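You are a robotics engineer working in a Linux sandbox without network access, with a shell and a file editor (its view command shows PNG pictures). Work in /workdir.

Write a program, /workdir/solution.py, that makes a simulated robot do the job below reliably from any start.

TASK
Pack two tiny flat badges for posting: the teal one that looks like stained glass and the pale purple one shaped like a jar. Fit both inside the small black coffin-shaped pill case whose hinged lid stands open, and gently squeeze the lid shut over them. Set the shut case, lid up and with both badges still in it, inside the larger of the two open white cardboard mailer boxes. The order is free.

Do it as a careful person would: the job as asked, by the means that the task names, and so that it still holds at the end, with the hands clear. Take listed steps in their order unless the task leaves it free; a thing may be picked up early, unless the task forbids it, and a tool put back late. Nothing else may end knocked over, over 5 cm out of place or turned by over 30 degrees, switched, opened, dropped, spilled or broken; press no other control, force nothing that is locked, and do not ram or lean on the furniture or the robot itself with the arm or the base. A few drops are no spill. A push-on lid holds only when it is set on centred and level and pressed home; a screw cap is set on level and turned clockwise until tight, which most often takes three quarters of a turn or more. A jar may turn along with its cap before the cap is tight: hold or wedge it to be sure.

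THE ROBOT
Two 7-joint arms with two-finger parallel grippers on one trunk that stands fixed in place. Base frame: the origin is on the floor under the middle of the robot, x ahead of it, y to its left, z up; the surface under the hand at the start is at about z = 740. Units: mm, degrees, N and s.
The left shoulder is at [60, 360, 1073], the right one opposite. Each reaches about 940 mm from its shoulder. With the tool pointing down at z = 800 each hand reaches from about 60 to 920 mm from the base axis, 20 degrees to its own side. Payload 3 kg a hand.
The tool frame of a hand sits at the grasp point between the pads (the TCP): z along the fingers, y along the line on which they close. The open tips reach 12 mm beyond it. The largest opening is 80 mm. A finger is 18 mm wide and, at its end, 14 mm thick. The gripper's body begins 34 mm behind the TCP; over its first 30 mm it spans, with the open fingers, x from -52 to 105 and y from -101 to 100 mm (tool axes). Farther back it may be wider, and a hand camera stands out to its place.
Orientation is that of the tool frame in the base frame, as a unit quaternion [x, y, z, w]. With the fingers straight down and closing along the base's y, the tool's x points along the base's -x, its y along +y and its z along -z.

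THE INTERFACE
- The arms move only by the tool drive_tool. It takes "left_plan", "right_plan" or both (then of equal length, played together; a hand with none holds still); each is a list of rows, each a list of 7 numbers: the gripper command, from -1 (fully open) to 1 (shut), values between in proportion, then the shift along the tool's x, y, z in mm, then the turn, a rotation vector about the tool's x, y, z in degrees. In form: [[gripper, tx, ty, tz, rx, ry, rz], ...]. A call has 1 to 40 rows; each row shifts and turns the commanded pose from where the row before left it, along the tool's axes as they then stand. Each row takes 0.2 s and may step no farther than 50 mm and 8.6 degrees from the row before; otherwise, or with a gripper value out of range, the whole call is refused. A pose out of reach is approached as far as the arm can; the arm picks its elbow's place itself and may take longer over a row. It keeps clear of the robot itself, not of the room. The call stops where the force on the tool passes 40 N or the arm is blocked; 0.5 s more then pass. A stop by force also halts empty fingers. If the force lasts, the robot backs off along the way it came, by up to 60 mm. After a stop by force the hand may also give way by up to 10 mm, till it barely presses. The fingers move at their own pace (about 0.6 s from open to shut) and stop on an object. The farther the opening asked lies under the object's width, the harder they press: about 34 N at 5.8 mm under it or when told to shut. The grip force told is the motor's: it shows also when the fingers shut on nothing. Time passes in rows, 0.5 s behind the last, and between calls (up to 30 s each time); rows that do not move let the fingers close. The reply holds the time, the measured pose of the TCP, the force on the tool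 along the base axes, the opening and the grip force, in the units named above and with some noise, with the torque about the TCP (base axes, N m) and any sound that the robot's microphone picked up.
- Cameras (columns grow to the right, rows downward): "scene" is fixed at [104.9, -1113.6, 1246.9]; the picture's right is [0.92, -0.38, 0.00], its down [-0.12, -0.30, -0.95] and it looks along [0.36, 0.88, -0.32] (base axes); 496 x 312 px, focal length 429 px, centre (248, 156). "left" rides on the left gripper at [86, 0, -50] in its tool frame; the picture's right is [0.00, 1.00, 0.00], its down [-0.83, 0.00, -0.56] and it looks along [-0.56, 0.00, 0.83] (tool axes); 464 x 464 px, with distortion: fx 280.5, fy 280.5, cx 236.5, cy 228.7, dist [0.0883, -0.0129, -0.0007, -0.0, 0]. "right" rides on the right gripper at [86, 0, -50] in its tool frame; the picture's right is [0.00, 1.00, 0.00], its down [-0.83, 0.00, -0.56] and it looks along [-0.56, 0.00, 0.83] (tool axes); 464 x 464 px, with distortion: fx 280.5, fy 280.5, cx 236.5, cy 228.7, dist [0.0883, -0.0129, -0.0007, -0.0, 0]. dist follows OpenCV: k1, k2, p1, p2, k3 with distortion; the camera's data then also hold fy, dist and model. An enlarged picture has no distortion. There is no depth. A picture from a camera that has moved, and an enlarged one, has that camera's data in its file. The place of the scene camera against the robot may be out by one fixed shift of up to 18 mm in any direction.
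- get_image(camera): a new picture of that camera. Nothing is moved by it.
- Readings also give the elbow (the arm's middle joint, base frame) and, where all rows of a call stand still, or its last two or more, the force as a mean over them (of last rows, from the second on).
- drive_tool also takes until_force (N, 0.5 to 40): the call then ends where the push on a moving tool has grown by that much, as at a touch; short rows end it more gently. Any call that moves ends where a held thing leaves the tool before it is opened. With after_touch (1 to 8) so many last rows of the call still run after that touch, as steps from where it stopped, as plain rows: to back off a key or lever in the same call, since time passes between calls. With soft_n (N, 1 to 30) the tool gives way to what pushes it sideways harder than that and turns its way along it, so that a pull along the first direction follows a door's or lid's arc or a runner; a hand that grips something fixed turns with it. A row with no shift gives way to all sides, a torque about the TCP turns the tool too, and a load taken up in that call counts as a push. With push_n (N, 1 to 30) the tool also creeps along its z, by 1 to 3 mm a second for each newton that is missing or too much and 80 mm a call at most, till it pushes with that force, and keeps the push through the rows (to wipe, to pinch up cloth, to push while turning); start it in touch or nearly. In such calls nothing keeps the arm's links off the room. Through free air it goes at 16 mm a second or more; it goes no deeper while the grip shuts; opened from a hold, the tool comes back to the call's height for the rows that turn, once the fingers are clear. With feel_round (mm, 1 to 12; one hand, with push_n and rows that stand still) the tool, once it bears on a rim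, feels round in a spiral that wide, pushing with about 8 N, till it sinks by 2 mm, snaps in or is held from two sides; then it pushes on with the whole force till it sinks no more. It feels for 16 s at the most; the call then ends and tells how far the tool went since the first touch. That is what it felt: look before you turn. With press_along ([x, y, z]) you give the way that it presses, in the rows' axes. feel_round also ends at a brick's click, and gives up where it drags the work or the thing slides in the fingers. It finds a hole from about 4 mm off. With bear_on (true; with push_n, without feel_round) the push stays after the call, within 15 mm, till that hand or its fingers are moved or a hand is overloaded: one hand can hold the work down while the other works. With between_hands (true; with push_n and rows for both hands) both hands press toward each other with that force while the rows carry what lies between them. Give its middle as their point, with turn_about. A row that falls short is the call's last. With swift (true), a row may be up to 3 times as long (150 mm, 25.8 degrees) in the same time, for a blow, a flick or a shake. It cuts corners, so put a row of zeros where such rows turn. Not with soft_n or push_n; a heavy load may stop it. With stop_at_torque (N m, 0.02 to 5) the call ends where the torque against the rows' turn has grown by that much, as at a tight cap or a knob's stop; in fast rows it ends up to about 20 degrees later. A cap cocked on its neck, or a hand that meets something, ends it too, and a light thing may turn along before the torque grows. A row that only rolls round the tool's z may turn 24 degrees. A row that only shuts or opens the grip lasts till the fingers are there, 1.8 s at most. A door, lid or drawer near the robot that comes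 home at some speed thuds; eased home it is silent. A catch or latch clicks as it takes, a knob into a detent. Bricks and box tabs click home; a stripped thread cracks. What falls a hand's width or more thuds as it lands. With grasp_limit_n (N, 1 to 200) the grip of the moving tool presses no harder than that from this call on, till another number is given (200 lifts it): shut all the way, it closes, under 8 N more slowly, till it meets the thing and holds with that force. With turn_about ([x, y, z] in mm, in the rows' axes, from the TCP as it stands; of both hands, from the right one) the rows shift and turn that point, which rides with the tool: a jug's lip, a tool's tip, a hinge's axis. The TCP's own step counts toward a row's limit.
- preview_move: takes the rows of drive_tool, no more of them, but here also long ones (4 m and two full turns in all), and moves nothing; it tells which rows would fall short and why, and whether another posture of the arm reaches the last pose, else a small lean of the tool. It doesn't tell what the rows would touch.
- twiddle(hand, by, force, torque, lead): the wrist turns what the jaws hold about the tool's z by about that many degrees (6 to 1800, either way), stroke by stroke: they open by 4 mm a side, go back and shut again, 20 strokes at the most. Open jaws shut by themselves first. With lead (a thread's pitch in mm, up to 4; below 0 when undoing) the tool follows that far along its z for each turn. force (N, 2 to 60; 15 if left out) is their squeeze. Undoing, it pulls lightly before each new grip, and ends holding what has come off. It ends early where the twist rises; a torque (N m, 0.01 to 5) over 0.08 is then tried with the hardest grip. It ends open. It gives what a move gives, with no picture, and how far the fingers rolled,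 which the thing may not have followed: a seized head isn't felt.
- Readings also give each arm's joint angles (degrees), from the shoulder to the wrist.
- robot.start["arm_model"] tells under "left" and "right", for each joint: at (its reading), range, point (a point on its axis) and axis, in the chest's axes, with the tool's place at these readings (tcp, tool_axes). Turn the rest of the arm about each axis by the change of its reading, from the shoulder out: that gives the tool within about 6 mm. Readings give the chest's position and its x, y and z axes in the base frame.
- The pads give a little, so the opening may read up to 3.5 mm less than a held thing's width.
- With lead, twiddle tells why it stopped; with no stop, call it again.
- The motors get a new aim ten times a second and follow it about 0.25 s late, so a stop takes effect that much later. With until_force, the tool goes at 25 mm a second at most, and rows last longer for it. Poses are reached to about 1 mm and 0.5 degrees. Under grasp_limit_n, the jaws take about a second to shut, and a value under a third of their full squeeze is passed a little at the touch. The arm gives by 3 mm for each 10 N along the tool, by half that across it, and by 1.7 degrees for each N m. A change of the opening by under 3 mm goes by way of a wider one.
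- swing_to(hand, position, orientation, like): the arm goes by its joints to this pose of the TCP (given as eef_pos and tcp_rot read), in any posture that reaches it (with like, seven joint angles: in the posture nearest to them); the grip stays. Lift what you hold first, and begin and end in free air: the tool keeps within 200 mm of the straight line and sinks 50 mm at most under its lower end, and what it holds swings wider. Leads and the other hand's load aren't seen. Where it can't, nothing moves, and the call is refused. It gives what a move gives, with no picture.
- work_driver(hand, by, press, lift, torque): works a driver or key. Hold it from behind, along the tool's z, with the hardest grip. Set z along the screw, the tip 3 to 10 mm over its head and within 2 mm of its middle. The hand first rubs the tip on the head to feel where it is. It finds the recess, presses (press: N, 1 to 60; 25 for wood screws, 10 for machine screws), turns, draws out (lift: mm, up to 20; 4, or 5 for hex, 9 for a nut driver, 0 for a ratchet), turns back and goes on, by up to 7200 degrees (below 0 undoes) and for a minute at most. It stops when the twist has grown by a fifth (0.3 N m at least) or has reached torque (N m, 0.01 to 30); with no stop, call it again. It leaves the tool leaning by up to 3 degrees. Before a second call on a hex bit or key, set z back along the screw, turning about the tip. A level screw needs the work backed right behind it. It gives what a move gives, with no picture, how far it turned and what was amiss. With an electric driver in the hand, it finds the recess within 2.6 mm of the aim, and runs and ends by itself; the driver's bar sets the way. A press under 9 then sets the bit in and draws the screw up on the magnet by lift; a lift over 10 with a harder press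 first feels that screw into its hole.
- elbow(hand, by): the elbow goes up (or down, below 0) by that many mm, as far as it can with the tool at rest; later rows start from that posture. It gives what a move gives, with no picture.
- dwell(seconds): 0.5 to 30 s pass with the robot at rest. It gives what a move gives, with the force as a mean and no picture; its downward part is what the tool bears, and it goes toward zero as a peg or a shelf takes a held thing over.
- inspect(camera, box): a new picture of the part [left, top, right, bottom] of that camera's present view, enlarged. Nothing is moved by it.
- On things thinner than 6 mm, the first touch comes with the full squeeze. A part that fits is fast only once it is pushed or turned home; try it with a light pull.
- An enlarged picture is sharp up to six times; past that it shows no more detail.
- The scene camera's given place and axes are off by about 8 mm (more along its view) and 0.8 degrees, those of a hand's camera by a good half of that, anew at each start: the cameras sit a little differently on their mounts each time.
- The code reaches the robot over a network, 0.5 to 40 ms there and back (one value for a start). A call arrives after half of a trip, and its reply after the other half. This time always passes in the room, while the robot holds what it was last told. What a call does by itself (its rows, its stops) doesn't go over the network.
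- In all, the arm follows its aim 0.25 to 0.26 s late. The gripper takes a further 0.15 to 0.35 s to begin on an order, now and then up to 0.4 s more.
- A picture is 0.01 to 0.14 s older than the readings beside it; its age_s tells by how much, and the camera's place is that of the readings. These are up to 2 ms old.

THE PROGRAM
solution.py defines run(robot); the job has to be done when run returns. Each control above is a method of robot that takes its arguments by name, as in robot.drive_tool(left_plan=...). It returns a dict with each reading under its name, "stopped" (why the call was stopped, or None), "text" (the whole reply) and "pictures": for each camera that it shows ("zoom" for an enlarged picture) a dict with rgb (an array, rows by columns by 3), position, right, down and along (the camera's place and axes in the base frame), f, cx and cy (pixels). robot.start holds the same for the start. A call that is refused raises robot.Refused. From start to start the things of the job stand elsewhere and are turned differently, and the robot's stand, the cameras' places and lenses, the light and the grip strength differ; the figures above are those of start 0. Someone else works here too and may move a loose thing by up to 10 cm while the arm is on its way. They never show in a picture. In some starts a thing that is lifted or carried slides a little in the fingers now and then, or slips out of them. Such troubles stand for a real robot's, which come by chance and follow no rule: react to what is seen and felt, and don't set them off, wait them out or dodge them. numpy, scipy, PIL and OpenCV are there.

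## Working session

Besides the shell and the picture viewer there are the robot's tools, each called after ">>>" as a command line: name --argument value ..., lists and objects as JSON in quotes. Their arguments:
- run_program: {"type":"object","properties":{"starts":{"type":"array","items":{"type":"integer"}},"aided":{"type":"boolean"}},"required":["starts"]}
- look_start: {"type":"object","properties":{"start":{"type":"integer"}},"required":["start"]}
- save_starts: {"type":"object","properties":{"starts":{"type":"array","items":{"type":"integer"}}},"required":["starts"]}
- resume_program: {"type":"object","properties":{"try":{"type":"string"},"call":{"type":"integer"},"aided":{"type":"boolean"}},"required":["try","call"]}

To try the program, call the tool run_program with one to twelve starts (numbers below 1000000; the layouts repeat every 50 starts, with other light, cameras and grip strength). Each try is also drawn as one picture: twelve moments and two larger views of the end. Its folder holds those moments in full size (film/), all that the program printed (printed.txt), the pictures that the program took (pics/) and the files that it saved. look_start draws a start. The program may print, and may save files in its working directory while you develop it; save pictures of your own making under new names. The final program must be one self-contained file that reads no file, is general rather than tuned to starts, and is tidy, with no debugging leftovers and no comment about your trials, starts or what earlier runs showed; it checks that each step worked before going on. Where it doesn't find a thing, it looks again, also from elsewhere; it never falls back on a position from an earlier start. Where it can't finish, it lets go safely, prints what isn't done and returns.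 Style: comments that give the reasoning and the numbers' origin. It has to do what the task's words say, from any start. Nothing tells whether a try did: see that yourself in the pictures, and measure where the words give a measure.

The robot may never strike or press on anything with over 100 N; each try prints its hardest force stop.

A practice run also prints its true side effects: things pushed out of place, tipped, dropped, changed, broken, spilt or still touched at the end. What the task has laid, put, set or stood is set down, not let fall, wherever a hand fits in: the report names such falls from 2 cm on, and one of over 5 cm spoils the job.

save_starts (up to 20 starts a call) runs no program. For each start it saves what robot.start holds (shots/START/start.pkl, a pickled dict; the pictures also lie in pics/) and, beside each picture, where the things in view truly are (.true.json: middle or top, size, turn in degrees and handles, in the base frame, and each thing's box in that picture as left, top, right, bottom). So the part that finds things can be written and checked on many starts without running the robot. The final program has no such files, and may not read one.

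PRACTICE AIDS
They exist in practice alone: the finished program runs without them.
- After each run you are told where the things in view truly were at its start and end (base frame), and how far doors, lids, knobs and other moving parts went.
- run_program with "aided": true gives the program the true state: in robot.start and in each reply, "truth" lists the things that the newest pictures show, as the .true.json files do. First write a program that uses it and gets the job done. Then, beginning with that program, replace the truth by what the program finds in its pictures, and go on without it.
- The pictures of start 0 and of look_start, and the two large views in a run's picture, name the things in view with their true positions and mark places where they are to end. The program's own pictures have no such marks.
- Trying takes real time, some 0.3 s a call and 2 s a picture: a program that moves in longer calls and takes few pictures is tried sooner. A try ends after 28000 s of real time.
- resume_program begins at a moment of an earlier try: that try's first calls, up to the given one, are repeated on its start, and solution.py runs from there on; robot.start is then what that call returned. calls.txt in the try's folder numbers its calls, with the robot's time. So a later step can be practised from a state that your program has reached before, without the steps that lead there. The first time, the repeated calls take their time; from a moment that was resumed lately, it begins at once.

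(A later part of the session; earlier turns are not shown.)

```bash
cd /workdir && cat src/f_job.py
```

```text
# ---------------------------------------------------------------- the job

CASE = "pill case"
SURVEY_SHIFTS = ((0, 0, 0), (-35, 40, 20), (-20, -40, -20))


class Job:
    """What is known of the things, and the steps that pack them."""

    def __init__(self, robot):
        self.left, self.right = Hand(robot, "left"), Hand(robot, "right")
        self.hands = [self.right, self.left]  # the right one first: the mailer is on its side
        self.room = self.case = self.box = None
        self.loose = {TEAL: None, JAR: None}  # the badges that are not in the case, and their spots
        self.shut = self.boxed = False
        self.lost_at = {}  # where each thing was last lost sight of
        self.missing = set()  # things to look round for there
        self.lost_at_case = set()  # badges that were last over the open case
        self.fallen = set()  # badges that may lie face down
        self.bumps = []  # patches of table where the fingers met something that the map does not show
        self.first_look = None  # the first survey's pictures, and the loose parts in them
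        self.first_room = None
        self.map_in_doubt = False
        self.surveys = 0  # since the last step that worked
        self.approach, self.failed = None, []  # the step's ways and tool yaw; those that went wrong

    # ------------------------------------------------------------ looking

    def survey(self):
        """Look the whole table over. If that does not help, the next survey does so from other spots."""
        shift = np.array(SURVEY_SHIFTS[self.surveys % len(SURVEY_SHIFTS)])
        self.surveys += 1
        for hand in self.hands:
            self.cross(hand, hand.rest)
        looks = {hand: hand.survey(shift * [1, hand.side, 1]) for hand in (self.left, self.right)}
        views = looks[self.left] + looks[self.right]
        case, score = find_case(views, [0 if self.shut else LID_OPEN])
        self.case = case if score > 0.68 else None  # other black things on the table get up to 0.64
        for hand in looks if self.case is not None and not self.shut else ():
            if len(close := nearest_views(looks[hand], case[:3], 4)) > 1:
                hand.level(close, case)
        for kind in self.loose:
            self.loose[kind] = self.seek_badge(kind, views)
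        heights = HeightMap(views, self.loose_parts())
        self.room, self.map_in_doubt = Room(heights).beside(self.bumps), False
        self.box = find_box(views, heights)
        for kind in [kind for kind, badge in self.loose.items() if badge is None]:
            if self.first_look and not shift.any():
                self.loose[kind] = find_fallen(*self.first_look, views, self.loose_parts(), heights)
            if self.loose[kind] is None and kind in self.lost_at_case:
                print(f"The {kind} shows nowhere else, so it lies in the case, hidden or face down.")
                del self.loose[kind]
        if self.first_look is None:
            self.first_look, self.first_room = (views, self.loose_parts()), self.room

    def seek_badge(self, kind, views, near=None):
        """A badge by its print, or else by its back: a dark spot near where it was lost, on table
        that was bare at first. The shaded corners at the feet of other things are not."""
        badge = find_badge(views, kind, near)
        if badge is None and kind in self.lost_at:
            room = self.first_room.beside(self.loose_parts(but=kind))
            badge = find_badge(views, BACK, self.lost_at[kind],
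                               lambda spot: room.around(np.r_[spot, TABLE][None]) > 7)
            self.fallen.add(kind)
        return badge

    def unknown(self):
        things = {CASE: self.case, "mailer": self.box, **self.loose}
        held = [hand.load.name for hand in self.hands if hand.load]
        return [name for name, spot in things.items() if spot is None and name not in held]

    def loose_parts(self, but=None):
        parts = [] if self.case is None or but == CASE else case_parts(self.case)
        return parts + [part for kind, badge in self.loose.items() if badge is not None and kind != but
                        for part in badge_parts(badge)]

    def room_for(self, name, floor=TABLE):
        return self.room.beside(self.loose_parts(but=name), floor)

    def spot(self, name):
        return self.case if name == CASE else self.loose[name]

    def note(self, name, spot):
        if name == CASE:
            self.case = spot
        else:
            self.loose[name] = spot

    def lose(self, name, near):
        if name != CASE and self.case is not None and np.linalg.norm(near[:2] - self.case[:2]) < 30:
            self.lost_at_case.add(name)
        self.note(name, None)
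        self.lost_at[name] = near
        self.missing.add(name)

    def sight(self, name, views, near):
        """Where the pictures show a badge or the case, at or round near; else None."""
        if name == CASE:
            case, score = fit_case(views, near)
            if score < 0.8:  # the shut case fits nearly as well end for end, so the near fit has a lead
                case, score = max((case, score), find_case(views, [near[4]], near, near[2]),
                                  key=lambda fit: fit[1] + 0.1 * (fit[0] is case and score > 0.54))
            return case if score > 0.54 else None
        if len(views) > 1:
            return self.seek_badge(name, views, near)
        badge, score = measure_badge(views[0], near, near[2])
        # One picture gives the turn of so round a thing to 10 degrees only.
        if abs(wrapped(badge[3] - near[3], 180)) < 25:
            badge[3] = near[3]
        return badge if score > 0.6 else None

    def check_on(self, name, hand, spot):
        """Measure a thing from where the hand is now. Gives the picture."""
        view = hand.look()
        if name == CASE and spot[4] == LID_OPEN:
            hand.level([view], spot)
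        self.note(name, self.sight(name, [view], spot))
        if self.spot(name) is None:
            self.lose(name, spot)
        return view

    def look_round(self, name):
        """Look for a thing from three sides round where it was."""
        self.missing.remove(name)
        near = self.lost_at[name]
        hand = max(self.hands, key=lambda hand: (bool(hand.load), hand.spare_reach(
            Pose(near[:3], hand.easy_yaw(near[:3])))))
        views, toward = [], bearing(hand.shoulder - near[:3])
        for side, away in ((-70, 70), (0, 110), (70, 70)):
            place = np.r_[near[:2], 1030] + away * heading(toward + side)
            self.go(hand, camera_at(place, toward + 180 + side, 12))
            views.append(hand.look())
        if name != CASE and self.case is not None and any(lies_in(self.case, name, view) for view in views):
            del self.loose[name]
        elif name == CASE and self.shut and any(holds_case(self.box, view) for view in views):
            self.boxed = True
        else:
            self.note(name, self.sight(name, views, near))

    # ------------------------------------------------------------ moving

    def cross(self, hand, goal):
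        """Up, across at the lowest height that leaves 15 mm of room all round, and down to goal."""
        goal = hand.unwound(goal)
        gap = hand.aim.gap if hand.load else goal.gap
        points = np.vstack([hand_points(round(gap))] + ([hand.load.shape] if hand.load else []))
        room = self.room and self.room_for(None)
        corners = [hand.aim, goal]
        if hand.load and hand.load.name != CASE:
            middle = hand.aim.mixed(goal, 0.5)
            corners.insert(1, replace(middle, tcp=np.r_[detour(room, hand.aim.tcp, goal.tcp), middle.tcp[2]]))
        for z in itertools.count(min(hand.aim.tcp[2], goal.tcp[2]), 15):
            route = [pose.at_height(max(z, pose.tcp[2])) for pose in corners]
            if not hand.reaches(*map(hand.unfolded, way_through(route))):  # a lean swings the wrist wide
                route[1:-1] = [route[0].upright(), route[-1].upright()]
            lowered = (pose.raised(-15).points(points) for pose in way_through(route))
            if not room or all(room.around(body) >= 15 for body in lowered):
                break
        hand.drive(*route, step=30 if hand.load else 45)
        hand.drive(goal, step=25)

    def go(self, hand, goal):
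        for other in self.hands:
            if other is not hand and np.linalg.norm(other.pose.tcp - other.rest.tcp) > 20:
                self.cross(other, other.rest)
        self.cross(hand, goal)

    def options(self, name, ways, spot, hands, margin):
        """Each (hand, way) that has room, the best first. One that went wrong before comes later:
        another yaw gives another view, with the glare and the shadows elsewhere."""
        def merit(option):
            score, _, way = option
            return score - 3 * sum(tried is ways and abs(wrapped(way.at(spot)[0].yaw - yaw)) < 30
                                   for tried, yaw in filter(None, self.failed))

        options = open_ways(ways, spot, hands, self.room_for(name, spot[2]), margin)
        return [option[1:] for option in sorted(options, key=merit, reverse=True)]

    def choose(self, name, ways, spot, hands):
        for hand, way in self.options(name, ways, spot, hands, 2.0):
            return hand, way
        self.map_in_doubt = True
        raise Stuck(f"no hand has room at the {name}")

    def home_in(self, name, hand, ways, way):
        """Come down over a thing. It is measured from where the camera sees it best, and just
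        before the fingers get there a last look makes sure of it. Gives its spot and that look."""
        spot = self.spot(name)
        self.go(hand, way.at(spot)[0].raised(HOVER))
        self.approach = (ways, hand.aim.yaw)
        if name != CASE and spot[2] > TABLE:  # it does not stand out from its ground; the grip will tell
            hand.ease(way.at(spot)[0].raised(LOW_HOVER))
            return spot, hand.look()
        self.check_on(name, hand, spot)
        seen = self.spot(name)
        if seen is None or np.linalg.norm(seen[:2] - spot[:2]) > 5 or abs(wrapped(seen[3] - spot[3])) > 4:
            raise Stuck(f"the {name} is not where it was")
        hand.ease(way.at(seen)[0].raised(LOW_HOVER))
        view = hand.look()
        if name == CASE and case_shows([view], seen) < 0.42 or (
                name != CASE and measure_badge(view, seen, seen[2])[1] < 0.5):
            self.lose(name, seen)
            raise Stuck(f"the {name} is no longer under the hand")
        return seen, view

    def rise(self, hand, by=HOVER):
        """Straight up, slowly at first, while the fingers are among things."""
        hand.drive(hand.aim.raised(25), step=8)
        hand.drive(hand.aim.raised(by - 25), step=20)

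    # ------------------------------------------------------------ the steps

    def suits(self, case, margin):
        """Whether all that is left to do can be done with the case at this spot."""
        needs = [(LIFT_WAYS, [self.right])] + [(SQUEEZE_WAYS, self.hands)] * (not self.shut)
        if not all(is_open(ways, case, hands, self.room, margin) for ways, hands in needs):
            return False
        return all(self.packers(kind, case, margin) or self.cornered(kind, case) for kind in self.loose)

    def cornered(self, kind, case):
        """Whether a badge cannot be gripped wherever the case is, and the case at that spot
        does not hinder nudging it."""
        badge = self.loose[kind]
        if badge is None or is_open(BADGE_WAYS, badge, self.hands, self.room.beside([], badge[2]), 4):
            return False
        return (is_open(NUDGE_WAYS, badge, self.hands, self.room.beside(case_parts(case)), 4)
                or not is_open(NUDGE_WAYS, badge, self.hands, self.room, 4))

    def packers(self, kind, case, margin=2.0):
        """The hands that can bring this badge into the case at that spot."""
        holders = [hand for hand in self.hands if hand.load and hand.load.name == kind]
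        hands = [hand for hand in holders or self.hands if is_open(LAY_WAYS, case, [hand], self.room, margin)]
        if holders or not hands:
            return hands
        room = self.room.beside(case_parts(case), self.loose[kind][2])
        return [hand for hand in hands if is_open(BADGE_WAYS, self.loose[kind], [hand], room, min(margin, 4))]

    def in_the_open(self, badge):
        """Whether a badge at this spot is out of the case's way and easy to take."""
        return (self.case is None or np.linalg.norm(badge[:2] - self.case[:2]) > 110) and is_open(
            BADGE_WAYS, badge, [self.right], self.room.beside([], badge[2]), 12)

    def cramped(self):
        """Whether the case has to be moved before the work can go on."""
        if self.shut:
            return not is_open(LIFT_WAYS, self.case, self.hands, self.room, 2.0)
        return not self.suits(self.case, 5)

    def way_to_slide(self):
        """How to slide the case to where there is room to work on it, or None. If the fingers cannot
        get in along the open tray, one finger first pulls it out of its corner; it may turn as it comes."""
        room = self.room_for(CASE)

        def steerable(spot, margin):
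            return all(is_open(CAGE_WAYS, spot + [0, 0, 0, turned, 0], self.hands, room, margin)
                       for turned in (-20, 0, 20))

        if self.shut:
            means = [(PRESS_WAYS, [0], self.suits)]
        else:
            means = [(CAGE_WAYS, range(-120, 121, 12), self.suits)]
            if not is_open(CAGE_WAYS, self.case, self.hands, room, 12):
                means.append((HOOK_WAYS, [0], steerable))
        for (ways, turns, will_do), margin in itertools.product(means, (14, 9)):
            options = self.options(CASE, ways, self.case, self.hands, 3.0)[:12]
            if plan := plan_drag(self.case, options, room, turns, lambda spot: will_do(spot, margin)):
                return ways, *plan
        return None

    def slide_case(self, ways, hand, way, track, lead):
        case, _ = self.home_in(CASE, hand, ways, way)
        entry = way.at(case)[0]
        if self.shut:
            hand.touch_down(entry, early=2)
            hand.rub(*[way.at(spot)[0] for spot in track])
        else:
            hand.ease(entry)
            hand.set_gap(way.poses[-1].gap)
            for spot in track:
                hand.ease(way.at(spot + lead)[-1])
                self.case = spot
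            hand.set_gap(entry.gap)
        self.rise(hand)
        self.check_on(CASE, hand, track[-1])
        if self.case is not None and np.abs(placed(CASE_FOOT, self.case) - placed(CASE_FOOT, case)).max() < 4:
            raise Stuck("the case did not follow the fingers")

    def fetch_badge(self):
        """Take a badge that can go straight into the case, or else one that the other hand can
        put down in the open. Failing that, one has to be nudged out of its corner."""
        choices = [(kind, self.packers(kind, self.case)) for kind in self.loose]
        choices += [(kind, self.hands) for kind, badge in self.loose.items() if not self.in_the_open(badge)]
        for kind, hands in choices:
            for hand, way in self.options(kind, BADGE_WAYS, self.loose[kind], hands, 3.0):
                return self.pick_badge(kind, hand, way)
        return self.nudge_badge(next(iter(self.loose)))

    def nudge_badge(self, kind):
        badge = self.loose[kind]
        packers = [hand for hand in self.hands if is_open(LAY_WAYS, self.case, [hand], self.room, 2.0)]
        options = self.options(kind, NUDGE_WAYS, badge, self.hands, 2.0)[:24]
        plan = plan_nudge(badge, options, self.room_for(kind), packers)
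        if plan is None or badge[2] > TABLE:
            self.map_in_doubt = True
            raise Stuck(f"no hand has room at the {kind}")
        hand, way, goal = plan
        pose = way.at(badge)[0]
        self.go(hand, pose.raised(LOW_HOVER))
        self.approach = (NUDGE_WAYS, hand.aim.yaw)
        self.lose(kind, badge)  # afterwards it is measured anew
        hand.touch_down(pose, early=2)
        if hand.pose.tcp[2] < pose.tcp[2] - 1.9:  # the bare table is 2.5 lower, the thinner badge 0.5
            raise Stuck(f"the {kind} is not under the fingertips")
        hand.rub(way.at(goal)[0])
        self.rise(hand)

    def pick_badge(self, kind, hand, way):
        direct = hand in self.packers(kind, self.case)
        badge, view = self.home_in(kind, hand, BADGE_WAYS, way)
        self.lose(kind, badge)  # if the grip fails, it has to be looked for
        pose = way.at(badge)[0]
        hand.touch_down(pose, early=2 if badge[2] == TABLE else 6)
        # A wire or a ring is too thin for the map. Shutting would drag it along and miss the badge.
        if badge[2] == TABLE and hand.pose.tcp[2] > pose.tcp[2] + 1.8:
            prints = [pose.points(block(xs, ys, (TIP - 1, TIP + 3))) for xs, ys, _ in finger_ends(pose.gap)]
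            self.bumps += prints
            self.room = self.room.beside(prints)
            raise Stuck(f"a finger came down on something beside the {kind}")
        # 10 N hold 3 g with ease. A badge is 19 to 24 mm between the pads, less their give.
        hand.grip(kind, way, badge, badge_parts(badge), view, 10, (13, 27))
        self.missing.remove(kind)
        self.lost_at_case.discard(kind)
        hand.load.unsure = not direct
        self.rise(hand, 40)
        if direct:
            self.badge_offset(hand, hand.look())

    def badge_offset(self, hand, view):
        """How far the held badge is off the pads' middle; with more than 4.5 mm it is taken anew."""
        kind, slid = hand.load.name, hand.load.slid(view)
        if slid is None and kind in self.fallen:  # its back is plain
            return 0.0
        if slid is None or abs(slid) > 4.5:
            hand.load.unsure = True
            raise Stuck(f"the {kind} has slid in the fingers")
        return slid

    def lay_badge(self, hand):
        kind = hand.load.name
        _, way = self.choose(CASE, LAY_WAYS, self.case, [hand])
        case, view = self.home_in(CASE, hand, LAY_WAYS, way)
        slid = self.badge_offset(hand, view)
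        # The badge and the fingers have 3.5 mm to spare each way, so they share the correction.
        pose = way.at(case)[0]
        pose = replace(pose, tcp=pose.tcp - pose.axes[:, 0] * slid / 2)
        hand.touch_down(pose, early=7)  # it may come to lie on the other badge
        hand.release()
        del self.loose[kind]
        self.rise(hand)
        view = self.check_on(CASE, hand, case)
        if self.case is not None and not lies_in(self.case, kind, view):
            self.lose(kind, case[:4])
            raise Stuck(f"the {kind} does not show in the case")

    def squeeze_lid(self):
        hand, way = self.choose(CASE, SQUEEZE_WAYS, self.case, self.hands)
        case, _ = self.home_in(CASE, hand, SQUEEZE_WAYS, way)
        side = np.sign(way.poses[0].roll)
        hand.ease(way.at(case)[0])
        # The low finger stays put while the other closes in small steps; the catch takes near 36.
        for gap in (72, 65, 58, 52, 47, 42, 38, 34, 31, 28):
            pose = squeezing(side, gap).at(case)
            clicked = "click" in hand.drive(pose, pose, step=2, grasp_limit_n=12)["text"]
            if clicked:
                break
        hand.set_gap(hand.pose.gap + 10)
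        self.rise(hand)
        self.check_on(CASE, hand, np.r_[case[:4], 0])
        if self.case is None:
            self.lost_at[CASE] = np.r_[case[:4], 0 if clicked else LID_OPEN]
        self.shut = clicked
        if not clicked:
            raise Stuck("the lid did not click")

    def lift_case(self):
        reachable = is_open(LIFT_WAYS, self.case, [self.right], self.room, 2.0)
        hand, way = self.choose(CASE, LIFT_WAYS, self.case, [self.right] if reachable else self.hands)
        case, view = self.home_in(CASE, hand, LIFT_WAYS, way)
        hand.ease(way.at(case)[0])
        hand.grip(CASE, way, case, case_parts(case), view, 20, (30, 46))  # it is 40.6 wide there
        self.case = None
        self.rise(hand, 40)

    def stow_case(self, hand):
        def best_pose(slid):
            options = list(stow_ways(self.box, hand.load, slid, hand))
            if not options:
                raise Stuck("the hand cannot bring the case into the mailer")
            return max(options, key=lambda option: option[0])[1].at(self.box)

        slid = 0.0
        self.go(hand, best_pose(slid).raised(125))
        for height in (125, 80):  # the case over the flaps, and between them
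            hand.ease(best_pose(slid).raised(height))
            view = hand.look()
            box, support = fit_box([view], self.box)
            if support < 0.5 or np.linalg.norm(box[:2] - self.box[:2]) > 8:
                self.box = None
                raise Stuck("the mailer is not where it was")
            self.box, slid = box, hand.load.slid(view)
            if slid is None or abs(slid) > 10:
                hand.load.unsure = True
                raise Stuck("the case has slid in the fingers")
        pose = best_pose(slid)
        hand.ease(pose.raised(55))
        hand.touch_down(pose, early=6)
        hand.release()
        self.rise(hand, 125)
        self.boxed = holds_case(self.box, hand.look())
        if not self.boxed:
            self.lose(CASE, np.r_[self.box[:2], TABLE, self.box[3], 0])

    def put_down(self, hand):
        """Set the load on free table, near where it was taken from."""
        load, room = hand.load, self.room_for(hand.load.name)

        def will_do(spot):
            if any(np.linalg.norm(spot[:2] - tried[:2]) < 40 for tried in load.spots_tried):
                return False
            if not is_open([load.way], spot, [hand], room, 9):
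                return False
            if load.name == CASE:
                return room.around(placed(CASE_FOOT, spot)) > 10 and self.suits(spot, 9)
            return room.around(spot[None, :3]) > 40 and self.in_the_open(spot)

        spot = next(filter(will_do, spots_round(load.origin, 320, (0, -45, 45, 90), room, 30)), load.origin)
        load.spots_tried += (spot,)
        pose = load.way.at(spot)[0]
        self.go(hand, pose.raised(40))
        hand.touch_down(pose, early=20)
        hand.release()
        self.note(load.name, spot)
        self.rise(hand)
        self.check_on(load.name, hand, spot)

    def can_deliver(self, hand):
        if self.unknown() or hand.load.unsure:
            return False
        if hand.load.name == CASE:
            return hand is self.right
        return hand in self.packers(hand.load.name, self.case)

    def next_step(self):
        holder = next((hand for hand in self.hands if hand.load), None)
        if self.missing:
            return self.look_round(min(self.missing))
        if holder and not self.can_deliver(holder):
            return self.put_down(holder)
        if not holder and (self.unknown() or self.map_in_doubt):
            return self.survey()
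        if holder and holder.load.name == CASE:
            self.stow_case(holder)
        elif holder:
            self.lay_badge(holder)
        elif self.cramped() and (plan := self.way_to_slide()):
            self.slide_case(*plan)
        elif self.shut:
            self.lift_case()
        elif self.loose:
            self.fetch_badge()
        else:
            self.squeeze_lid()
        self.surveys = 0

    def finish(self):
        """Work until the case is in the mailer, or trying again no longer helps. After a setback
        the next step follows from what is known then."""
        for _ in range(100):
            self.approach = None
            try:
                self.next_step()
            except Stuck as why:
                print(f"Setback: {why}.")
                self.failed.append(self.approach)
                if isinstance(why, Dropped):
                    self.lose(why.load.name, np.r_[why.where[:2], TABLE, why.load.origin[3:]])
            if self.boxed or len(self.failed) > 24 or self.surveys > len(SURVEY_SHIFTS):
                return

    def clear_hands(self):
        """Set down what is still held, and go back to rest; each hand has three tries."""
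        for hand in self.hands:
            for _ in range(3):
                try:
                    if hand.load:
                        self.put_down(hand)
                    self.cross(hand, hand.rest)
                    break
                except Stuck as why:
                    print(f"Could not clear the {hand.name} hand: {why}.")


def run(robot):
    job = Job(robot)
    job.finish()
    job.clear_hands()
    undone = [] if job.boxed else [f"the {name} was not found" for name in job.unknown()]
    undone += [f"the {kind} is not in the case" for kind in job.loose]
    undone += ["the lid is not shut"] * (not job.shut) + ["the case is not in the mailer"] * (not job.boxed)
    print("Not done: " + "; ".join(undone) + "." if undone else "Done.")
```

```bash
cd /workdir && cat src/c_find.py
```

```text
# ---------------------------------------------------------------- the pill case

# Measured by triangulation from close pictures. In the case's frame +y points to the coffin's
# head and +x to its front, the side with the catch; the hinge runs along the back of the leg.
CASE_OUTLINE = np.array([(-10.2, -45.9), (10.7, -43.4), (20.6, 19.3),
                         (10.6, 46.4), (-9.3, 44.1), (-22.2, 8.3)])
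CASE_CAVITY = np.array([(-7.8, -43.1), (8.5, -41.2), (18.0, 19.1),
                        (8.9, 43.7), (-7.5, 41.8), (-19.6, 8.1)])
CASE_FLOOR, CASE_RIM, CASE_TOP = 3.0, 15.3, 20.4
HINGE_AT, HINGE_AXIS = np.array([-11.5, -38.1, 15.1]), heading(101.6)
LID_OPEN = 115.0  # the hinge's stop


def case_parts(case):
    """The corners of the tray and of the lid; case is (x, y, z, yaw, angle of the lid)."""
    swing = Rotation.from_rotvec(-case[4] * HINGE_AXIS, degrees=True).as_matrix()
    lid = (prism(CASE_OUTLINE, CASE_RIM + 0.2, CASE_TOP) - HINGE_AT) @ swing.T + HINGE_AT
    return [placed(prism(CASE_OUTLINE, 0, CASE_RIM), case), placed(lid, case)]


def darkness(view, point):
    """0 for the ground's grey round point, 1 for black. The case's glossy walls mirror the table
    at a third of its brightness; on this scale they count as mostly dark."""
    grid = Grid.around(point, 75, 3.0)
    near = view.flatten(view.grey, grid, point[2])[view.flat_clear(grid, point[2])]
    ground = max(np.percentile(near if len(near) > 100 else view.grey, 75), 20)
    return (np.log(2 / (np.maximum(view.grey / ground, 0.15) + 1)) / np.log(2 / 1.15)).astype(np.float32)


def case_shows(views, case):
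    """The share of the case's outline at this spot that is darker 2 mm inside than 2 mm outside.
    It is over a half where the case is, even in the hand's shadow, and by chance a third at most."""
    parts, darker, count = case_parts(case), 0, 0
    for view in views:
        mix, normal = outline_of(view, parts, False)
        points = mix @ np.vstack(parts)
        pixels, out = view.project(points), normal * 2 / view.mm_per_pixel(case[:3])
        inner, outer = cv2.remap(blurred(darkness(view, case), 0.7), np.float32([pixels - out, pixels + out]),
                                 None, cv2.INTER_LINEAR)
        shown = view.shows(points)
        darker += np.sum((inner > 0.3) & (inner > outer + 0.1) & shown)
        count += max(shown.sum(), len(points) / 3)
    return darker / count


def fit_case(views, guess, reaches=(4, 2.5, 1.5)):
    """The case's place from its black outline, and how well the pictures bear it out: over 0.55
    in poor light and over 0.8 in good, but under 0.5 for an outline that is 5 mm off or more."""
    case, support = fit_outline(case_parts, guess, (8, 8, 0, 8, 0), views,
                                lambda view: darkness(view, guess), 0.1, reaches)
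    return case, (support + case_shows(views, case)) / 2


def nearest_views(views, point, count):
    showing = [view for view in views if view.shows(point + block((-40, 40), (-40, 40), [0])).all()]
    return sorted(showing, key=lambda view: np.linalg.norm(view.place - point))[:count]


def match_case(views, middle, reach, lid):
    """The place within reach of middle where the case's silhouette stands out best."""
    cell, half, rim = 2.0, 90, middle[2] + CASE_RIM
    grid, stamp = Grid.around(middle, reach + half, cell), Grid.around(middle, half, cell)
    layers = [view.flatten(darkness(view, middle) * view.clear, grid, rim) for view in views]
    best = (-np.inf, None)
    for yaw in range(0, 360, 10):
        parts, total = case_parts(np.r_[middle, yaw, lid]), 0
        for view, layer in zip(views, layers):
            inside = stamp.covered([view.shadow(part, rim) for part in parts])
            ring = grown(inside, 4) & ~inside
            pattern = (inside / inside.sum() - ring / ring.sum()).astype(np.float32)
            total = total + cv2.matchTemplate(layer, pattern, cv2.TM_CCORR)
        if total.max() > best[0]:
            shift = np.array(np.unravel_index(total.argmax(), total.shape)) * cell - reach
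            best = (total.max(), np.r_[middle[:2] + shift, middle[2], yaw, lid])
    return best[1]


def find_case(views, lids, near=None, floor=TABLE):
    """The likeliest place of the case, anywhere or within 120 mm of near, and its fit_case score."""
    grid = HeightMap.grid if near is None else Grid.around(near, 120, 2.0)
    total, count = 0, 0
    for view in views:
        clear = view.flat_clear(grid, floor + CASE_RIM)
        layer = -np.log(view.grey + 20)
        total = total + clear * view.flatten(layer - np.median(layer[view.clear]), grid, floor + CASE_RIM)
        count = count + clear
    dark = total / np.maximum(count, 1)
    # A dark patch some 50 mm across, with lighter surroundings.
    patch = (blurred(dark, 6) - blurred(dark, 20)) * (count >= min(3, len(views)))
    peaks = np.argwhere((patch == ndimage.maximum_filter(patch, 25)) & (patch > 0.1))
    fits = [(None, 0.0)]
    for peak in sorted(peaks, key=lambda p: -patch[tuple(p)])[:8]:
        middle = np.r_[grid.point(peak), floor]
        if close := nearest_views(views, middle, 4):
            fits += [fit_case(close, match_case(close, middle, 44, lid), (9, 5, 3, 1.5)) for lid in lids]
    return max(fits, key=lambda fit: fit[1])


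# ---------------------------------------------------------------- the mailer

# The larger mailer's inside, from close pictures. The smaller one is only 62 wide and 30 deep.
BOX_LENGTH, BOX_WIDTH, BOX_DEPTH = 155.5, 103.7, 66.0
BOX_FLAP = 46.0  # length of the dust flaps on its short walls
FLAP_LEANS = {-1: 35.0, 1: 6.0}  # how far they lean outward, at the -x and the +x end


def rectangle(length, width, z):
    return np.array([(-1, -1, 0), (1, -1, 0), (1, 1, 0), (-1, 1, 0)]) * [length / 2, width / 2, 0] + z * UP


def box_parts(box):
    """The floor and the inner edge of the rim; box is (x, y, z of its floor, yaw of its length)."""
    return [placed(rectangle(BOX_LENGTH, BOX_WIDTH, up), box) for up in (0, BOX_DEPTH)]


def brownness(view):
    rgb = view.rgb.astype(np.float32) + 12
    return np.log(rgb[..., 0] / rgb[..., 2])


def fit_box(views, guess, reaches=(8, 4, 2, 1.5)):
    """The box's place from what shows of its brown floor between its white walls."""
    return fit_outline(box_parts, guess, (8, 8, 2, 5), views, brownness, 0.15, reaches, common=True)


def find_box(views, heights):
    """The large mailer: a rim of its size in the height map, white, round a brown floor."""
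    grid = heights.grid
    levels = (heights.levels > TABLE + BOX_DEPTH - 6) & (heights.levels < TABLE + BOX_DEPTH + 45)
    edges, zs = heights.edges[levels], heights.levels[levels]
    stamp, guesses = Grid.around((0, 0), 101, grid.cell), []
    for yaw in range(0, 180, 3):
        outer, inner = (placed(rectangle(BOX_LENGTH + more, BOX_WIDTH + more, 0), (0, 0, 0, yaw))
                        for more in (6, -4))
        rim = (stamp.covered([outer]) & ~stamp.covered([inner])).astype(np.float32)
        score = cv2.filter2D(edges.max(axis=0), -1, rim / rim.sum(), borderType=cv2.BORDER_CONSTANT)
        for peak in np.argwhere((score == ndimage.maximum_filter(score, 21)) & (score > 0.1)):
            guesses.append((score[tuple(peak)], *grid.point(peak), yaw, np.argwhere(rim) + peak - 50))
    tried, best = [], (0.5, None)
    for _, x, y, yaw, cells in sorted(guesses, key=lambda guess: -guess[0]):
        if len(tried) == 8 or any(np.hypot(x - a, y - b) < 15 and abs(wrapped(yaw - c, 180)) < 15
                                  for a, b, c in tried):
            continue
        tried.append((x, y, yaw))
        rows, columns = np.clip(cells, 0, np.array(grid.shape) - 1).T
        rim = zs[edges[:, rows, columns].sum(axis=1).argmax()]
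        close = nearest_views(views, np.array([x, y, rim]), 4)
        if close:
            box, support = fit_box(close, (x, y, rim - BOX_DEPTH, yaw))
            if support > best[0]:
                best = (support, box)
    if best[1] is None:
        return None
    return max(best[1], best[1] + [0, 0, 0, 180], key=lambda box: flap_contrast(views, box))


def holds_case(box, view):
    """Whether the red cross on top of the case's lid shows over the mailer's brown floor.
    It has some 350 square mm, and red outdoes green in it twice as much as in the floor."""
    grid, z = Grid.around(box, 100, 1.0), box[2] + CASE_TOP
    red, green, blue = cv2.split(log_colours(view, grid, z))
    cross = (red > green + 0.7) & (blue > green - 0.2) & view.flat_clear(grid, z)
    return np.sum(cross & grid.covered(box_parts(box))) > 90


def flap_tip(end):
    """The free edge of the dust flap on one end, in the box's frame."""
    out, up = BOX_FLAP * heading(90 - FLAP_LEANS[end])[:2]
    return block([end * (BOX_LENGTH / 2 + out)], (-BOX_WIDTH / 2, BOX_WIDTH / 2), [BOX_DEPTH + up])


def flap_contrast(views, box):
    """How clearly the pictures show the free edge of the far-leaning flap where box has it."""
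    total = 0.0
    for view in nearest_views(views, box[:3] + BOX_DEPTH * UP, 8):
        pixels = view.project(placed(np.linspace(*flap_tip(-1), 30)[3:-3], box))
        normal = (pixels[-1] - pixels[0])[::-1] * [1, -1] / np.linalg.norm(pixels[-1] - pixels[0])
        strips = np.float32([pixels + out * normal for out in np.arange(-3.5, 4)])
        colours = cv2.remap(np.log(blurred(view.rgb, 0.6) + 20), strips, None, cv2.INTER_LINEAR)
        steps = np.linalg.norm(colours[3:] - colours[:-3], axis=2)
        total += min(np.percentile(steps, 25, axis=1).max(), 0.25)  # a weak edge in all beats a strong one
    return total


def box_ends():
    """The short walls and their flaps with the 80 mm behind them, in the box's frame."""
    plates = []
    for end in FLAP_LEANS:
        rim = block([end * BOX_LENGTH / 2], (-BOX_WIDTH / 2, BOX_WIDTH / 2), [BOX_DEPTH])
        plates += [np.vstack([rim, rim - BOX_DEPTH * UP]), np.vstack([rim, flap_tip(end)])]
    return [np.vstack([plate, plate + [80 * np.sign(plate[0, 0]), 0, 0]]) for plate in plates]


# ---------------------------------------------------------------- the badges

TEAL, JAR, BACK = "teal badge", "jar badge", "plain dark back of either"
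# Their colours against the table's, as logarithms, and by how much light and camera change them:
# brightness, green over red, blue over green, and the scatter of red over blue. The last is large
# for the teal badge's teal and orange panes, the third for the jar's lavender.
BADGE_COLOUR = {TEAL: ((-0.52, 0.04, -0.095, 0.17), (0.28, 0.06, 0.07, 0.11)),
                JAR: ((-0.09, -0.01, 0.14, 0.035), (0.25, 0.04, 0.06, 0.04)),
                BACK: ((-1.1, 0.0, 0.0, 0.03), (0.45, 0.1, 0.1, 0.08))}


def badge_parts(badge):
    """Both are 24 long and 19 wide: one an oval 3 thick, the other an octagon 2 thick."""
    return [placed(block((-12, 12), (-9.5, 9.5), (0, 3)), badge)]


def log_colours(view, grid, z):
    """The picture laid on the level z, smoothed so that near and far pictures come out alike."""
    scale = (view.place[2] - z) / view.lens[0, 0]
    return np.log(view.flatten(blurred(view.rgb, 0.5 * grid.cell / scale), grid, z) + 15)


def unlikeness(kind, colours, cell):
    """How far the 16 mm disc round each cell is from a badge's colours; under 1 it may be one."""
    weights = disc(8 / cell) / disc(8 / cell).sum()
    red, green, blue = cv2.split(cv2.filter2D(colours, -1, weights))
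    square = cv2.filter2D((colours[..., 0] - colours[..., 2]) ** 2, -1, weights)
    scatter = np.sqrt(np.maximum(square - (red - blue) ** 2, 0))
    usual, leeway = BADGE_COLOUR[kind]
    seen = np.dstack([(red + green + blue) / 3, green - red, blue - green, scatter])
    return np.sqrt((((seen - usual) / leeway) ** 4).sum(axis=2))


def measure_badge(view, near, floor):
    """The place of the badge within 8 mm of near, and how cleanly it stands out (1 at best).
    Its print and its edge are fine detail; the table and the shadows on it have none."""
    cell = 0.5
    grid = Grid.around(near, 28, cell)
    points = grid.point(np.indices(grid.shape).transpose(1, 2, 0))
    radius = np.linalg.norm(points - near[:2], axis=2)
    colours = log_colours(view, grid, floor + 1.2)
    fine = max(1.2, 1.5 * view.mm_per_pixel(np.r_[near[:2], floor]))
    detail = blurred(np.linalg.norm(colours - blurred(colours, fine / cell), axis=2), 0.6 / cell)
    busy = detail > max(0.45 * np.percentile(detail[radius < 12], 70), 0.03)  # 0.03 is above the grain
    busy = ndimage.binary_fill_holes(cv2.morphologyEx(np.uint8(busy), cv2.MORPH_CLOSE, disc(2.5 / cell)))
    inside, ring = radius < 10.5, (radius > 14.5) & (radius < 18)
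    score = cv2.filter2D(busy.astype(np.float32), -1, inside / inside.sum() - ring / ring.sum())
    score = blurred(score, 1 / cell) * (radius < 8)
    middle = points[np.unravel_index(score.argmax(), score.shape)]
    patch = busy & (np.linalg.norm(points - middle, axis=2) < 15.5)
    patch = points[ndimage.binary_opening(patch, disc(3 / cell))]
    if len(patch) < 10:
        return np.r_[middle, floor, 0], 0.0
    # Seen at a slant, the badge's 2.5 mm side adds to its length toward the camera.
    slant = (middle - view.place[:2]) / (view.place[2] - floor) * 2.5
    spread = np.cov(patch.T) - 2.6 * np.outer(slant, slant) / max(np.linalg.norm(slant), 1e-6)
    return np.r_[patch.mean(axis=0), floor, bearing(np.linalg.eigh(spread)[1][:, 1])], score.max()


def find_badge(views, kind, near=None, possible=lambda spot: True):
    """Where the pictures best show this badge on the table, anywhere or within 180 mm of near;
    else None."""
    cell, floor = 2.0, TABLE
    grid = HeightMap.grid if near is None else Grid.around(near, 180, cell)
    sightings = []
    for view in views:
        ground = cv2.medianBlur(view.flatten(view.rgb, grid, floor + 1), 31).astype(np.float32)
        unlike = unlikeness(kind, log_colours(view, grid, floor + 1) - np.log(ground + 15), cell)
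        unlike[grown(~view.flat_clear(grid, floor), 12 / cell)] = np.inf
        labels, count = ndimage.label(unlike < 1.3)
        patches = sorted(range(1, count + 1), key=lambda label: -np.sum(labels == label))
        centres = map(grid.point, ndimage.center_of_mass(unlike < 1.3, labels, patches))
        for centre in itertools.islice(filter(possible, centres), 4):
            badge, score = measure_badge(view, centre, floor)
            # A badge mostly gets over 0.65 here, and the corners of other things 0.3.
            if (merit := score - 0.4 * grid.read(unlike, badge)) > 0.42:
                sightings.append(np.r_[badge, merit])
    if not sightings:
        return None
    sightings = np.array(sightings)
    together = np.linalg.norm(sightings[:, None, :2] - sightings[:, :2], axis=2) < 4
    group = sightings[together[np.argmax(together @ sightings[:, 4])]]
    if group[:, 4].sum() < 0.84:  # two sightings, or a very clear one
        return None
    yaw = np.angle(np.exp(2j * np.radians(group[:, 3])).sum(), deg=True) / 2
    return np.r_[np.median(group[:, :3], axis=0), yaw]


def change(before, after, gone):
    """How much each pixel differs from an earlier picture from the same spot, from 0 to 1.
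    Parts that are known to be gone are painted out of the earlier one."""
    emptied = cv2.inpaint(before.rgb, before.silhouette(gone).astype(np.uint8), 3, cv2.INPAINT_TELEA)
    onto = after.plane(HeightMap.grid, TABLE) @ np.linalg.inv(before.plane(HeightMap.grid, TABLE))
    emptied = cv2.warpPerspective(emptied, onto, after.size, borderMode=cv2.BORDER_REPLICATE)
    old, new = (np.log(blurred(rgb, 1) + 15) for rgb in (emptied, after.rgb))
    old += blurred(np.clip(new - old, -0.3, 0.3), 25)  # the exposure differs
    # Shadows come and go: they take up to half the light, of all colours alike.
    old += np.clip((new - old).mean(axis=2, keepdims=True), -0.7, 0.7)
    beyond = np.maximum(new - cv2.dilate(old, disc(1)), cv2.erode(old, disc(1)) - new)
    return np.minimum(np.linalg.norm(np.maximum(beyond, 0), axis=2) / 0.3, 1)


def find_fallen(earlier, gone, views, known, heights):
    """A badge that lies on some low thing: a spot of its size that is new since the earlier
    pictures and is none of the known parts. None if there is no such spot."""
    grid, total, count = heights.grid, 0, 0
    points = np.dstack([grid.point(np.indices(grid.shape).transpose(1, 2, 0)), heights.top])
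    for before, after in zip(earlier, views):
        pixels = after.project(points).astype(np.float32)
        usable = cv2.remap(np.float32(after.clear & ~grown(after.silhouette(known), 4)), pixels, None,
                           cv2.INTER_NEAREST)
        total += usable * cv2.remap(change(before, after, gone), pixels, None, cv2.INTER_LINEAR)
        count += usable
    changed = total / np.maximum(count, 2)
    radius = np.linalg.norm(np.indices((27, 27)) - 13, axis=0) * grid.cell
    inside, ring = radius < 9, (radius > 17) & (radius < 25)
    score = cv2.filter2D(changed, -1, inside / inside.sum() - ring / ring.sum())
    score *= ~heights.bare & (heights.top < TABLE + 60)
    if score.max() < 0.4:
        return None
    peak = points[np.unravel_index(score.argmax(), score.shape)]
    patch = points[(changed > 0.5) & (np.linalg.norm(points[..., :2] - peak[:2], axis=2) < 16)]
    floor = max(np.median(patch[:, 2]) - 2, TABLE + 3)  # the map shows the badge's top
    return np.r_[patch[:, :2].mean(axis=0), floor, bearing(np.linalg.eigh(np.cov(patch[:, :2].T))[1][:, 1])]


def lies_in(case, kind, view):
    """Whether the case's black tray shows this badge's own colour. Some 110 square mm of the one
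    are teal and 230 of the other lavender; glare on the empty tray is neither."""
    grid, z = Grid.around(case, 70, 0.5), case[2] + CASE_FLOOR + 3
    colours, clear = log_colours(view, grid, z), view.flat_clear(grid, z)
    tray = grid.covered([placed(prism(CASE_CAVITY, 0, 0), case)]) & clear
    if not tray.any():
        return False
    light = colours.mean(axis=2)
    colours -= np.median(colours[clear & (light >= np.median(light[clear]))], axis=0)
    (red, green, blue), light = cv2.split(colours), colours.mean(axis=2)
    if kind == TEAL:
        return np.sum(tray & (green > red + 0.2) & (light > -1.3)) * grid.cell ** 2 > 30
    return np.sum(tray & (blue > green + 0.08) & (red > green - 0.04) & (light > -0.9)) * grid.cell ** 2 > 60
```

```bash
cd /workdir && cat src/a_view.py
```

```text
"""Pack two badges into the coffin pill case, shut it and set it into the large white mailer.

Both hand cameras first look the table over. Those pictures calibrate the cameras and give a
height map, against which every pose of a hand is checked. Each thing is measured again from
close by just before it is touched, and each step is checked before the next one begins.
Lengths are in mm, angles in degrees, forces in N.
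"""
import copy
import itertools
from dataclasses import dataclass, replace
from functools import cached_property, lru_cache

import cv2
import numpy as np
from scipy import ndimage
from scipy.optimize import least_squares
from scipy.spatial import ConvexHull
from scipy.spatial.transform import Rotation

TABLE = 740.0  # given; a touch with the fingertips has the last word
UP = np.array([0.0, 0.0, 1.0])


class Stuck(Exception):
    """A step cannot be done as things stand; the text says why."""


# ---------------------------------------------------------------- geometry


def turn(axis, degrees):
    return cv2.Rodrigues(np.radians(degrees) * np.eye(3)["xyz".index(axis)])[0]


def heading(yaw):
    return np.array([np.cos(np.radians(yaw)), np.sin(np.radians(yaw)), 0.0])


def bearing(vector):
    return float(np.degrees(np.arctan2(vector[1], vector[0])))


def wrapped(degrees, period=360.0):
    return (degrees + period / 2) % period - period / 2


def pointing_down(yaw, pitch=0.0, roll=0.0):
    """Tool axes with the fingers down. At yaw 0 they close along the base's y and the camera
    is on the robot's side; a pitch of 34 makes the camera look straight down."""
    return turn("z", yaw) @ np.diag([-1.0, 1.0, -1.0]) @ turn("y", pitch) @ turn("x", roll)


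def placed(points, spot):
    """Points of a thing's own frame in the base frame. A spot begins (x, y, z of its foot, yaw)."""
    return np.asarray(points, float) @ turn("z", spot[3]).T + spot[:3]


def prism(outline, low, high):
    return np.array([(x, y, z) for z in (low, high) for x, y in outline], float)


def block(xs, ys, zs):
    return np.array(list(itertools.product(xs, ys, zs)), float)


# The hand in its tool frame, from the given sizes and from pictures of it.
TIP = 12.3  # the fingertips lie this far beyond the TCP
PAD = 14.6  # thickness of a finger's end
CAMERA_AT = np.array([86.0, 0.0, -50.0])


def finger_blocks(gap):
    """Each finger as three blocks (x, y and z ranges), for it widens from its end upward."""
    return [
        ((-wide, wide), (side * gap / 2, side * (gap / 2 + thick)), zs)
        for side in (-1, 1)
        for wide, thick, zs in ((8.8, PAD, (-5, TIP)), (11, 20, (-13, -5)), (11, 26, (-34, -13)))
    ]


def finger_ends(gap):
    return finger_blocks(gap)[::3]


def hand_blocks(gap):
    body = ((-21, 21), (-101, 101), (-103, -34))
    motor = ((-52, -21), (-16, 16), (-80, -44))
    stalk = ((21, 73), (-13, 13), (-100, -65))
    camera = [((73, 100), (-13, 13), (-82, -47)), ((100, 110), (-13, 13), (-82, -60))]
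    return finger_blocks(gap) + [body, motor, stalk] + camera


# ---------------------------------------------------------------- pictures


class Grid:
    """Square cells on a level plane: rows run along x, columns along y."""

    def __init__(self, low, high, cell):
        self.cell = cell
        self.first = np.array(low[:2], float) + cell / 2
        self.shape = tuple(int(round((b - a) / cell)) for a, b in zip(low[:2], high[:2]))

    @classmethod
    def around(cls, middle, reach, cell):
        return cls(np.array(middle[:2]) - reach, np.array(middle[:2]) + reach, cell)

    def index(self, points):
        return (np.asarray(points)[..., :2] - self.first) / self.cell

    def point(self, index):
        return self.first + np.asarray(index, float) * self.cell

    def read(self, layer, points):
        index = np.clip(np.rint(self.index(points)).astype(int), 0, np.array(self.shape) - 1)
        return layer[index[..., 0], index[..., 1]]

    def covered(self, parts):
        """The cells under convex parts."""
        mask = np.zeros(self.shape, np.uint8)
        for part in parts:
            corners = np.rint(self.index(part)[:, ::-1] * 16).astype(np.int32)
            cv2.fillConvexPoly(mask, cv2.convexHull(corners), 1, shift=4)
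        return mask > 0


class View:
    """A picture of a hand camera, undistorted, with the place that it was taken from."""

    def __init__(self, picture, mount, tcp, axes, gap):
        self.tcp, self.axes, self.gap = tcp, axes, gap
        self.told_place = np.array(picture["position"], float)
        told_axes = np.column_stack([picture[key] for key in ("right", "down", "along")])
        self.told_axes = Rotation.from_matrix(told_axes).as_matrix()
        # The given centre counts from the picture's edge, OpenCV's from the first pixel's middle.
        self.lens = np.array([[picture["f"], 0, picture["cx"] - 0.5],
                              [0, picture.get("fy", picture["f"]), picture["cy"] - 0.5],
                              [0, 0, 1]])
        self.size = picture["rgb"].shape[1::-1]
        maps = cv2.initUndistortRectifyMap(self.lens, np.array(picture.get("dist", [0.0] * 5)),
                                           None, self.lens, self.size, cv2.CV_32FC1)
        self.rgb = cv2.remap(picture["rgb"], *maps, cv2.INTER_CUBIC, borderMode=cv2.BORDER_REPLICATE)
        self.grey = self.rgb.mean(axis=2, dtype=np.float32)
        self.framed = cv2.remap(np.ones(self.grey.shape, np.uint8), *maps, cv2.INTER_NEAREST) > 0
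        self.remount(mount)
        self.mask_fingers()

    def remount(self, mount):
        """mount: how the camera truly sits, as a shift and a turn in its own axes. A camera's
        pictures share it, so that a later correction of the shift holds for all of them."""
        self.mount = mount
        self.look = self.told_axes @ Rotation.from_rotvec(mount[3:], degrees=True).as_matrix()

    @property
    def place(self):
        return self.told_place + self.told_axes @ self.mount[:3]

    def mask_fingers(self):
        self.clear = self.framed.copy()
        for ranges in finger_blocks(self.gap):
            self.hide(block(*ranges))

    def hide(self, tool_points):
        """Leave out the pixels behind a convex thing that rides with the tool."""
        self.clear &= ~self.silhouette([tool_points @ self.axes.T + self.tcp])

    def silhouette(self, parts):
        """The pixels that show convex parts, and 2 mm round them."""
        mask = np.zeros(self.clear.shape, np.uint8)
        for part in parts:
            corners = self.project((part[:, None] + block(*[(-2, 2)] * 3)).reshape(-1, 3))
            cv2.fillConvexPoly(mask, cv2.convexHull(np.rint(corners).astype(np.int32)), 1)
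        return mask > 0

    def project(self, points):
        seen = (np.asarray(points, float) - self.place) @ self.look @ self.lens.T
        return seen[..., :2] / np.maximum(seen[..., 2:], 1.0)

    def rays(self, pixels):
        rays = np.column_stack([pixels, np.ones(len(pixels))]) @ np.linalg.inv(self.lens).T @ self.look.T
        return rays / np.linalg.norm(rays, axis=1, keepdims=True)

    def shadow(self, points, z):
        """Where points seem to lie on the level z, seen from here."""
        rays = np.asarray(points, float) - self.place
        return self.place + rays * (z - self.place[2]) / rays[:, 2:]

    def shows(self, points):
        columns, rows = np.rint(self.project(np.atleast_2d(points))).astype(int).T
        inside = (columns >= 0) & (rows >= 0) & (columns < self.size[0]) & (rows < self.size[1])
        return inside & self.clear[rows * inside, columns * inside]

    def mm_per_pixel(self, point):
        return float((np.asarray(point) - self.place) @ self.look[:, 2]) / self.lens[0, 0]

    def plane(self, grid, z, axes=np.eye(3), origin=np.zeros(3)):
        """The homography from the cells of grid, on the level z of some frame, to pixels."""
        cells = np.array([[0, grid.cell, grid.first[0]], [grid.cell, 0, grid.first[1]], [0, 0, z]])
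        cells = axes @ cells
        cells[:, 2] += origin - self.place
        return self.lens @ self.look.T @ cells

    def flatten(self, layer, grid, z, outside=0, how=cv2.INTER_LINEAR, **frame):
        """A layer of this picture as it would look from straight above if all lay on level z."""
        return cv2.warpPerspective(layer, self.plane(grid, z, **frame), grid.shape[::-1],
                                   flags=how | cv2.WARP_INVERSE_MAP, borderValue=(outside,) * 4)

    def flat_clear(self, grid, z):
        return self.flatten(self.clear.astype(np.uint8), grid, z, how=cv2.INTER_NEAREST) > 0


def blurred(layer, sigma):
    return cv2.GaussianBlur(np.asarray(layer, np.float32), (0, 0), sigma)


def disc(radius):
    return cv2.getStructuringElement(cv2.MORPH_ELLIPSE, (2 * int(round(radius)) + 1,) * 2)


def grown(mask, radius):
    return cv2.dilate(mask.astype(np.uint8), disc(radius)) > 0


def calibrate(views):
    """The true mount of a hand camera, which is off by up to 11 mm: the one with which the
    rays through matching spots of its pictures meet. None if the pictures share too little."""
    sift = cv2.SIFT_create(nfeatures=900, contrastThreshold=0.02, enable_precise_upscale=True)
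    found = [sift.detectAndCompute(view.grey.astype(np.uint8), view.clear.astype(np.uint8))
             for view in views]
    pairs = []
    for i, j in itertools.combinations(range(len(views)), 2):
        if min(len(found[i][0]), len(found[j][0])) > 5:
            matches = [best for best, second in cv2.BFMatcher().knnMatch(found[i][1], found[j][1], k=2)
                       if best.distance < 0.75 * second.distance]
            if len(matches) > 5:
                pairs.append((views[i], np.array([found[i][0][m.queryIdx].pt for m in matches]),
                              views[j], np.array([found[j][0][m.trainIdx].pt for m in matches])))

    def misses(mount):
        """By how many pixels each two rays miss each other, and at what height."""
        for view in views:
            view.remount(mount)
        miss, height = [np.zeros(0)], [np.zeros(0)]
        for a, pixels_a, b, pixels_b in pairs:
            ray_a, ray_b, base = a.rays(pixels_a), b.rays(pixels_b), b.place - a.place
            across = np.cross(ray_a, ray_b)
            square = np.maximum((across ** 2).sum(axis=1), 1e-12)
            far_a = (np.cross(base, ray_b) * across).sum(axis=1) / square
            far_b = (np.cross(base, ray_a) * across).sum(axis=1) / square
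            miss.append(across @ base / np.sqrt(square) / np.hypot(far_a, far_b) * a.lens[0, 0])
            height.append(a.place[2] + ray_a[:, 2] * far_a)
        return np.concatenate(miss), np.concatenate(height)

    mount = np.zeros(6)
    pull = np.array([0.05] * 3 + [0.4] * 3)  # weakly toward the told mount
    for gate, noise in ((20.0, 3.0), (3.0, 0.5), (1.2, 0.3)):
        miss, height = misses(mount)
        good = (np.abs(miss) < gate) & (height > TABLE - 20) & (height < TABLE + 160)
        if good.sum() < 80:
            return None
        mount = least_squares(lambda m: np.r_[misses(m)[0][good], m * pull], mount,
                              loss="cauchy", f_scale=noise).x
    for view in views:
        view.remount(mount)
        view.mask_fingers()
    return mount


def outline_of(view, parts, common):
    """Points all along the outline of convex parts in a picture: of what they cover together,
    or of what they have in common. Gives the mix of the parts' corners that makes each point,
    and the outward direction there."""
    corners = view.project(np.vstack(parts))
    starts = np.cumsum([0] + [len(part) for part in parts])
    hulls = [start + cv2.convexHull(corners[start:end].astype(np.float32), returnPoints=False).ravel()
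             for start, end in zip(starts, starts[1:])]
    sides = []
    for hull in hulls:
        step = corners[np.roll(hull, -1)] - corners[hull]
        length = np.maximum(np.linalg.norm(step, axis=1), 1e-9)
        sides.append((length, step[:, ::-1] * [1, -1] / length[:, None]))
    spacing = max(1.5, sum(length.sum() for length, _ in sides) / 260)
    slit = 3 / view.mm_per_pixel(parts[0].mean(axis=0))  # narrower gaps between parts don't show
    mixes, normals = [], []
    for own, (hull, (length, outward)) in enumerate(zip(hulls, sides)):
        along = np.arange(spacing / 2, length.sum(), spacing)
        side = np.searchsorted(np.cumsum(length), along)
        share = 1 - (np.cumsum(length)[side] - along) / length[side]
        mix = np.zeros((len(side), len(corners)))
        mix[np.arange(len(side)), hull[side]] = 1 - share
        mix[np.arange(len(side)), np.roll(hull, -1)[side]] += share
        keep = np.ones(len(side), bool)
        for other, out in itertools.product(set(range(len(parts))) - {own}, (0, 0 if common else slit)):
            probes = mix @ corners + out * outward[side]
            beyond = ((probes[:, None] - corners[hulls[other]]) * sides[other][1]).sum(axis=2)
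            keep &= (beyond.max(axis=1) < 0) == common
        mixes.append(mix[keep])
        normals.append(outward[side][keep])
    return np.vstack(mixes), np.vstack(normals)


def fit_outline(parts_at, start, trust, views, shade, step, reaches, common=False):
    """Move a model until its outline lies on the pictures' edges.

    parts_at(values) gives the model's convex parts; trust tells how far each value may be off
    at the start. shade(view) is a layer that falls by at least step from inside the outline to
    outside it. reaches (mm) are how far to look for that edge, round by round. Gives the values
    and the share of the outline that has such an edge within 0.8 mm (or 1.2 pixels) of it.
    """
    start, trust = np.array(start, float), np.array(trust, float)
    change, values, support = np.zeros(len(start)), start, 0.0
    layers = [blurred(shade(view), max(0.6, view.lens[0, 0] / 900)) for view in views]
    for reach in reaches:
        parts = parts_at(values)
        corners = np.vstack(parts)
        edges, count = [], 0
        for view, layer in zip(views, layers):
            mix, normal = outline_of(view, parts, common)
            shown = view.shows(mix @ corners)
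            if shown.sum() < 10:
                continue
            mix, normal = mix[shown], normal[shown]
            scale = view.mm_per_pixel(corners.mean(axis=0))
            pace = max(0.5, 0.2 / scale)  # pixels between samples; a fall is taken over 6 of them
            half = int(np.ceil(max(reach / scale, 2.0) / pace))
            offsets = pace * np.arange(-half - 3, half + 4)
            pixels = view.project(mix @ corners)
            lines = (pixels[:, None] + offsets[:, None] * normal[:, None]).astype(np.float32)
            profile = cv2.remap(layer, lines, None, cv2.INTER_LINEAR, borderMode=cv2.BORDER_REPLICATE)
            fall = profile[:, :-6] - profile[:, 6:]
            peak = np.clip(fall.argmax(axis=1), 1, 2 * half - 1)
            before, at, after = (fall[np.arange(len(peak)), peak + k] for k in (-1, 0, 1))
            fine = np.clip((after - before) / np.maximum(4 * at - 2 * (before + after), 1e-6), -1, 1)
            target = pixels + (pace * (peak - half + fine))[:, None] * normal
            good = at > step
            edges.append((view, mix[good], normal[good], target[good], scale / max(0.8, 1.2 * scale)))
            count += len(good)
        if not count:
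            return values, 0.0

        def misses(trial):
            points = np.vstack(parts_at(trial))
            return np.concatenate([((view.project(mix @ points) - target) * normal).sum(axis=1) * unit
                                   for view, mix, normal, target, unit in edges])

        change = least_squares(lambda c: np.r_[misses(start + c * trust), 0.3 * c], change,
                               loss="cauchy", f_scale=max(0.4, reach / 4), max_nfev=12).x
        values = start + change * trust
        support = (np.abs(misses(values)) < 1).sum() / count
    return values, support
```

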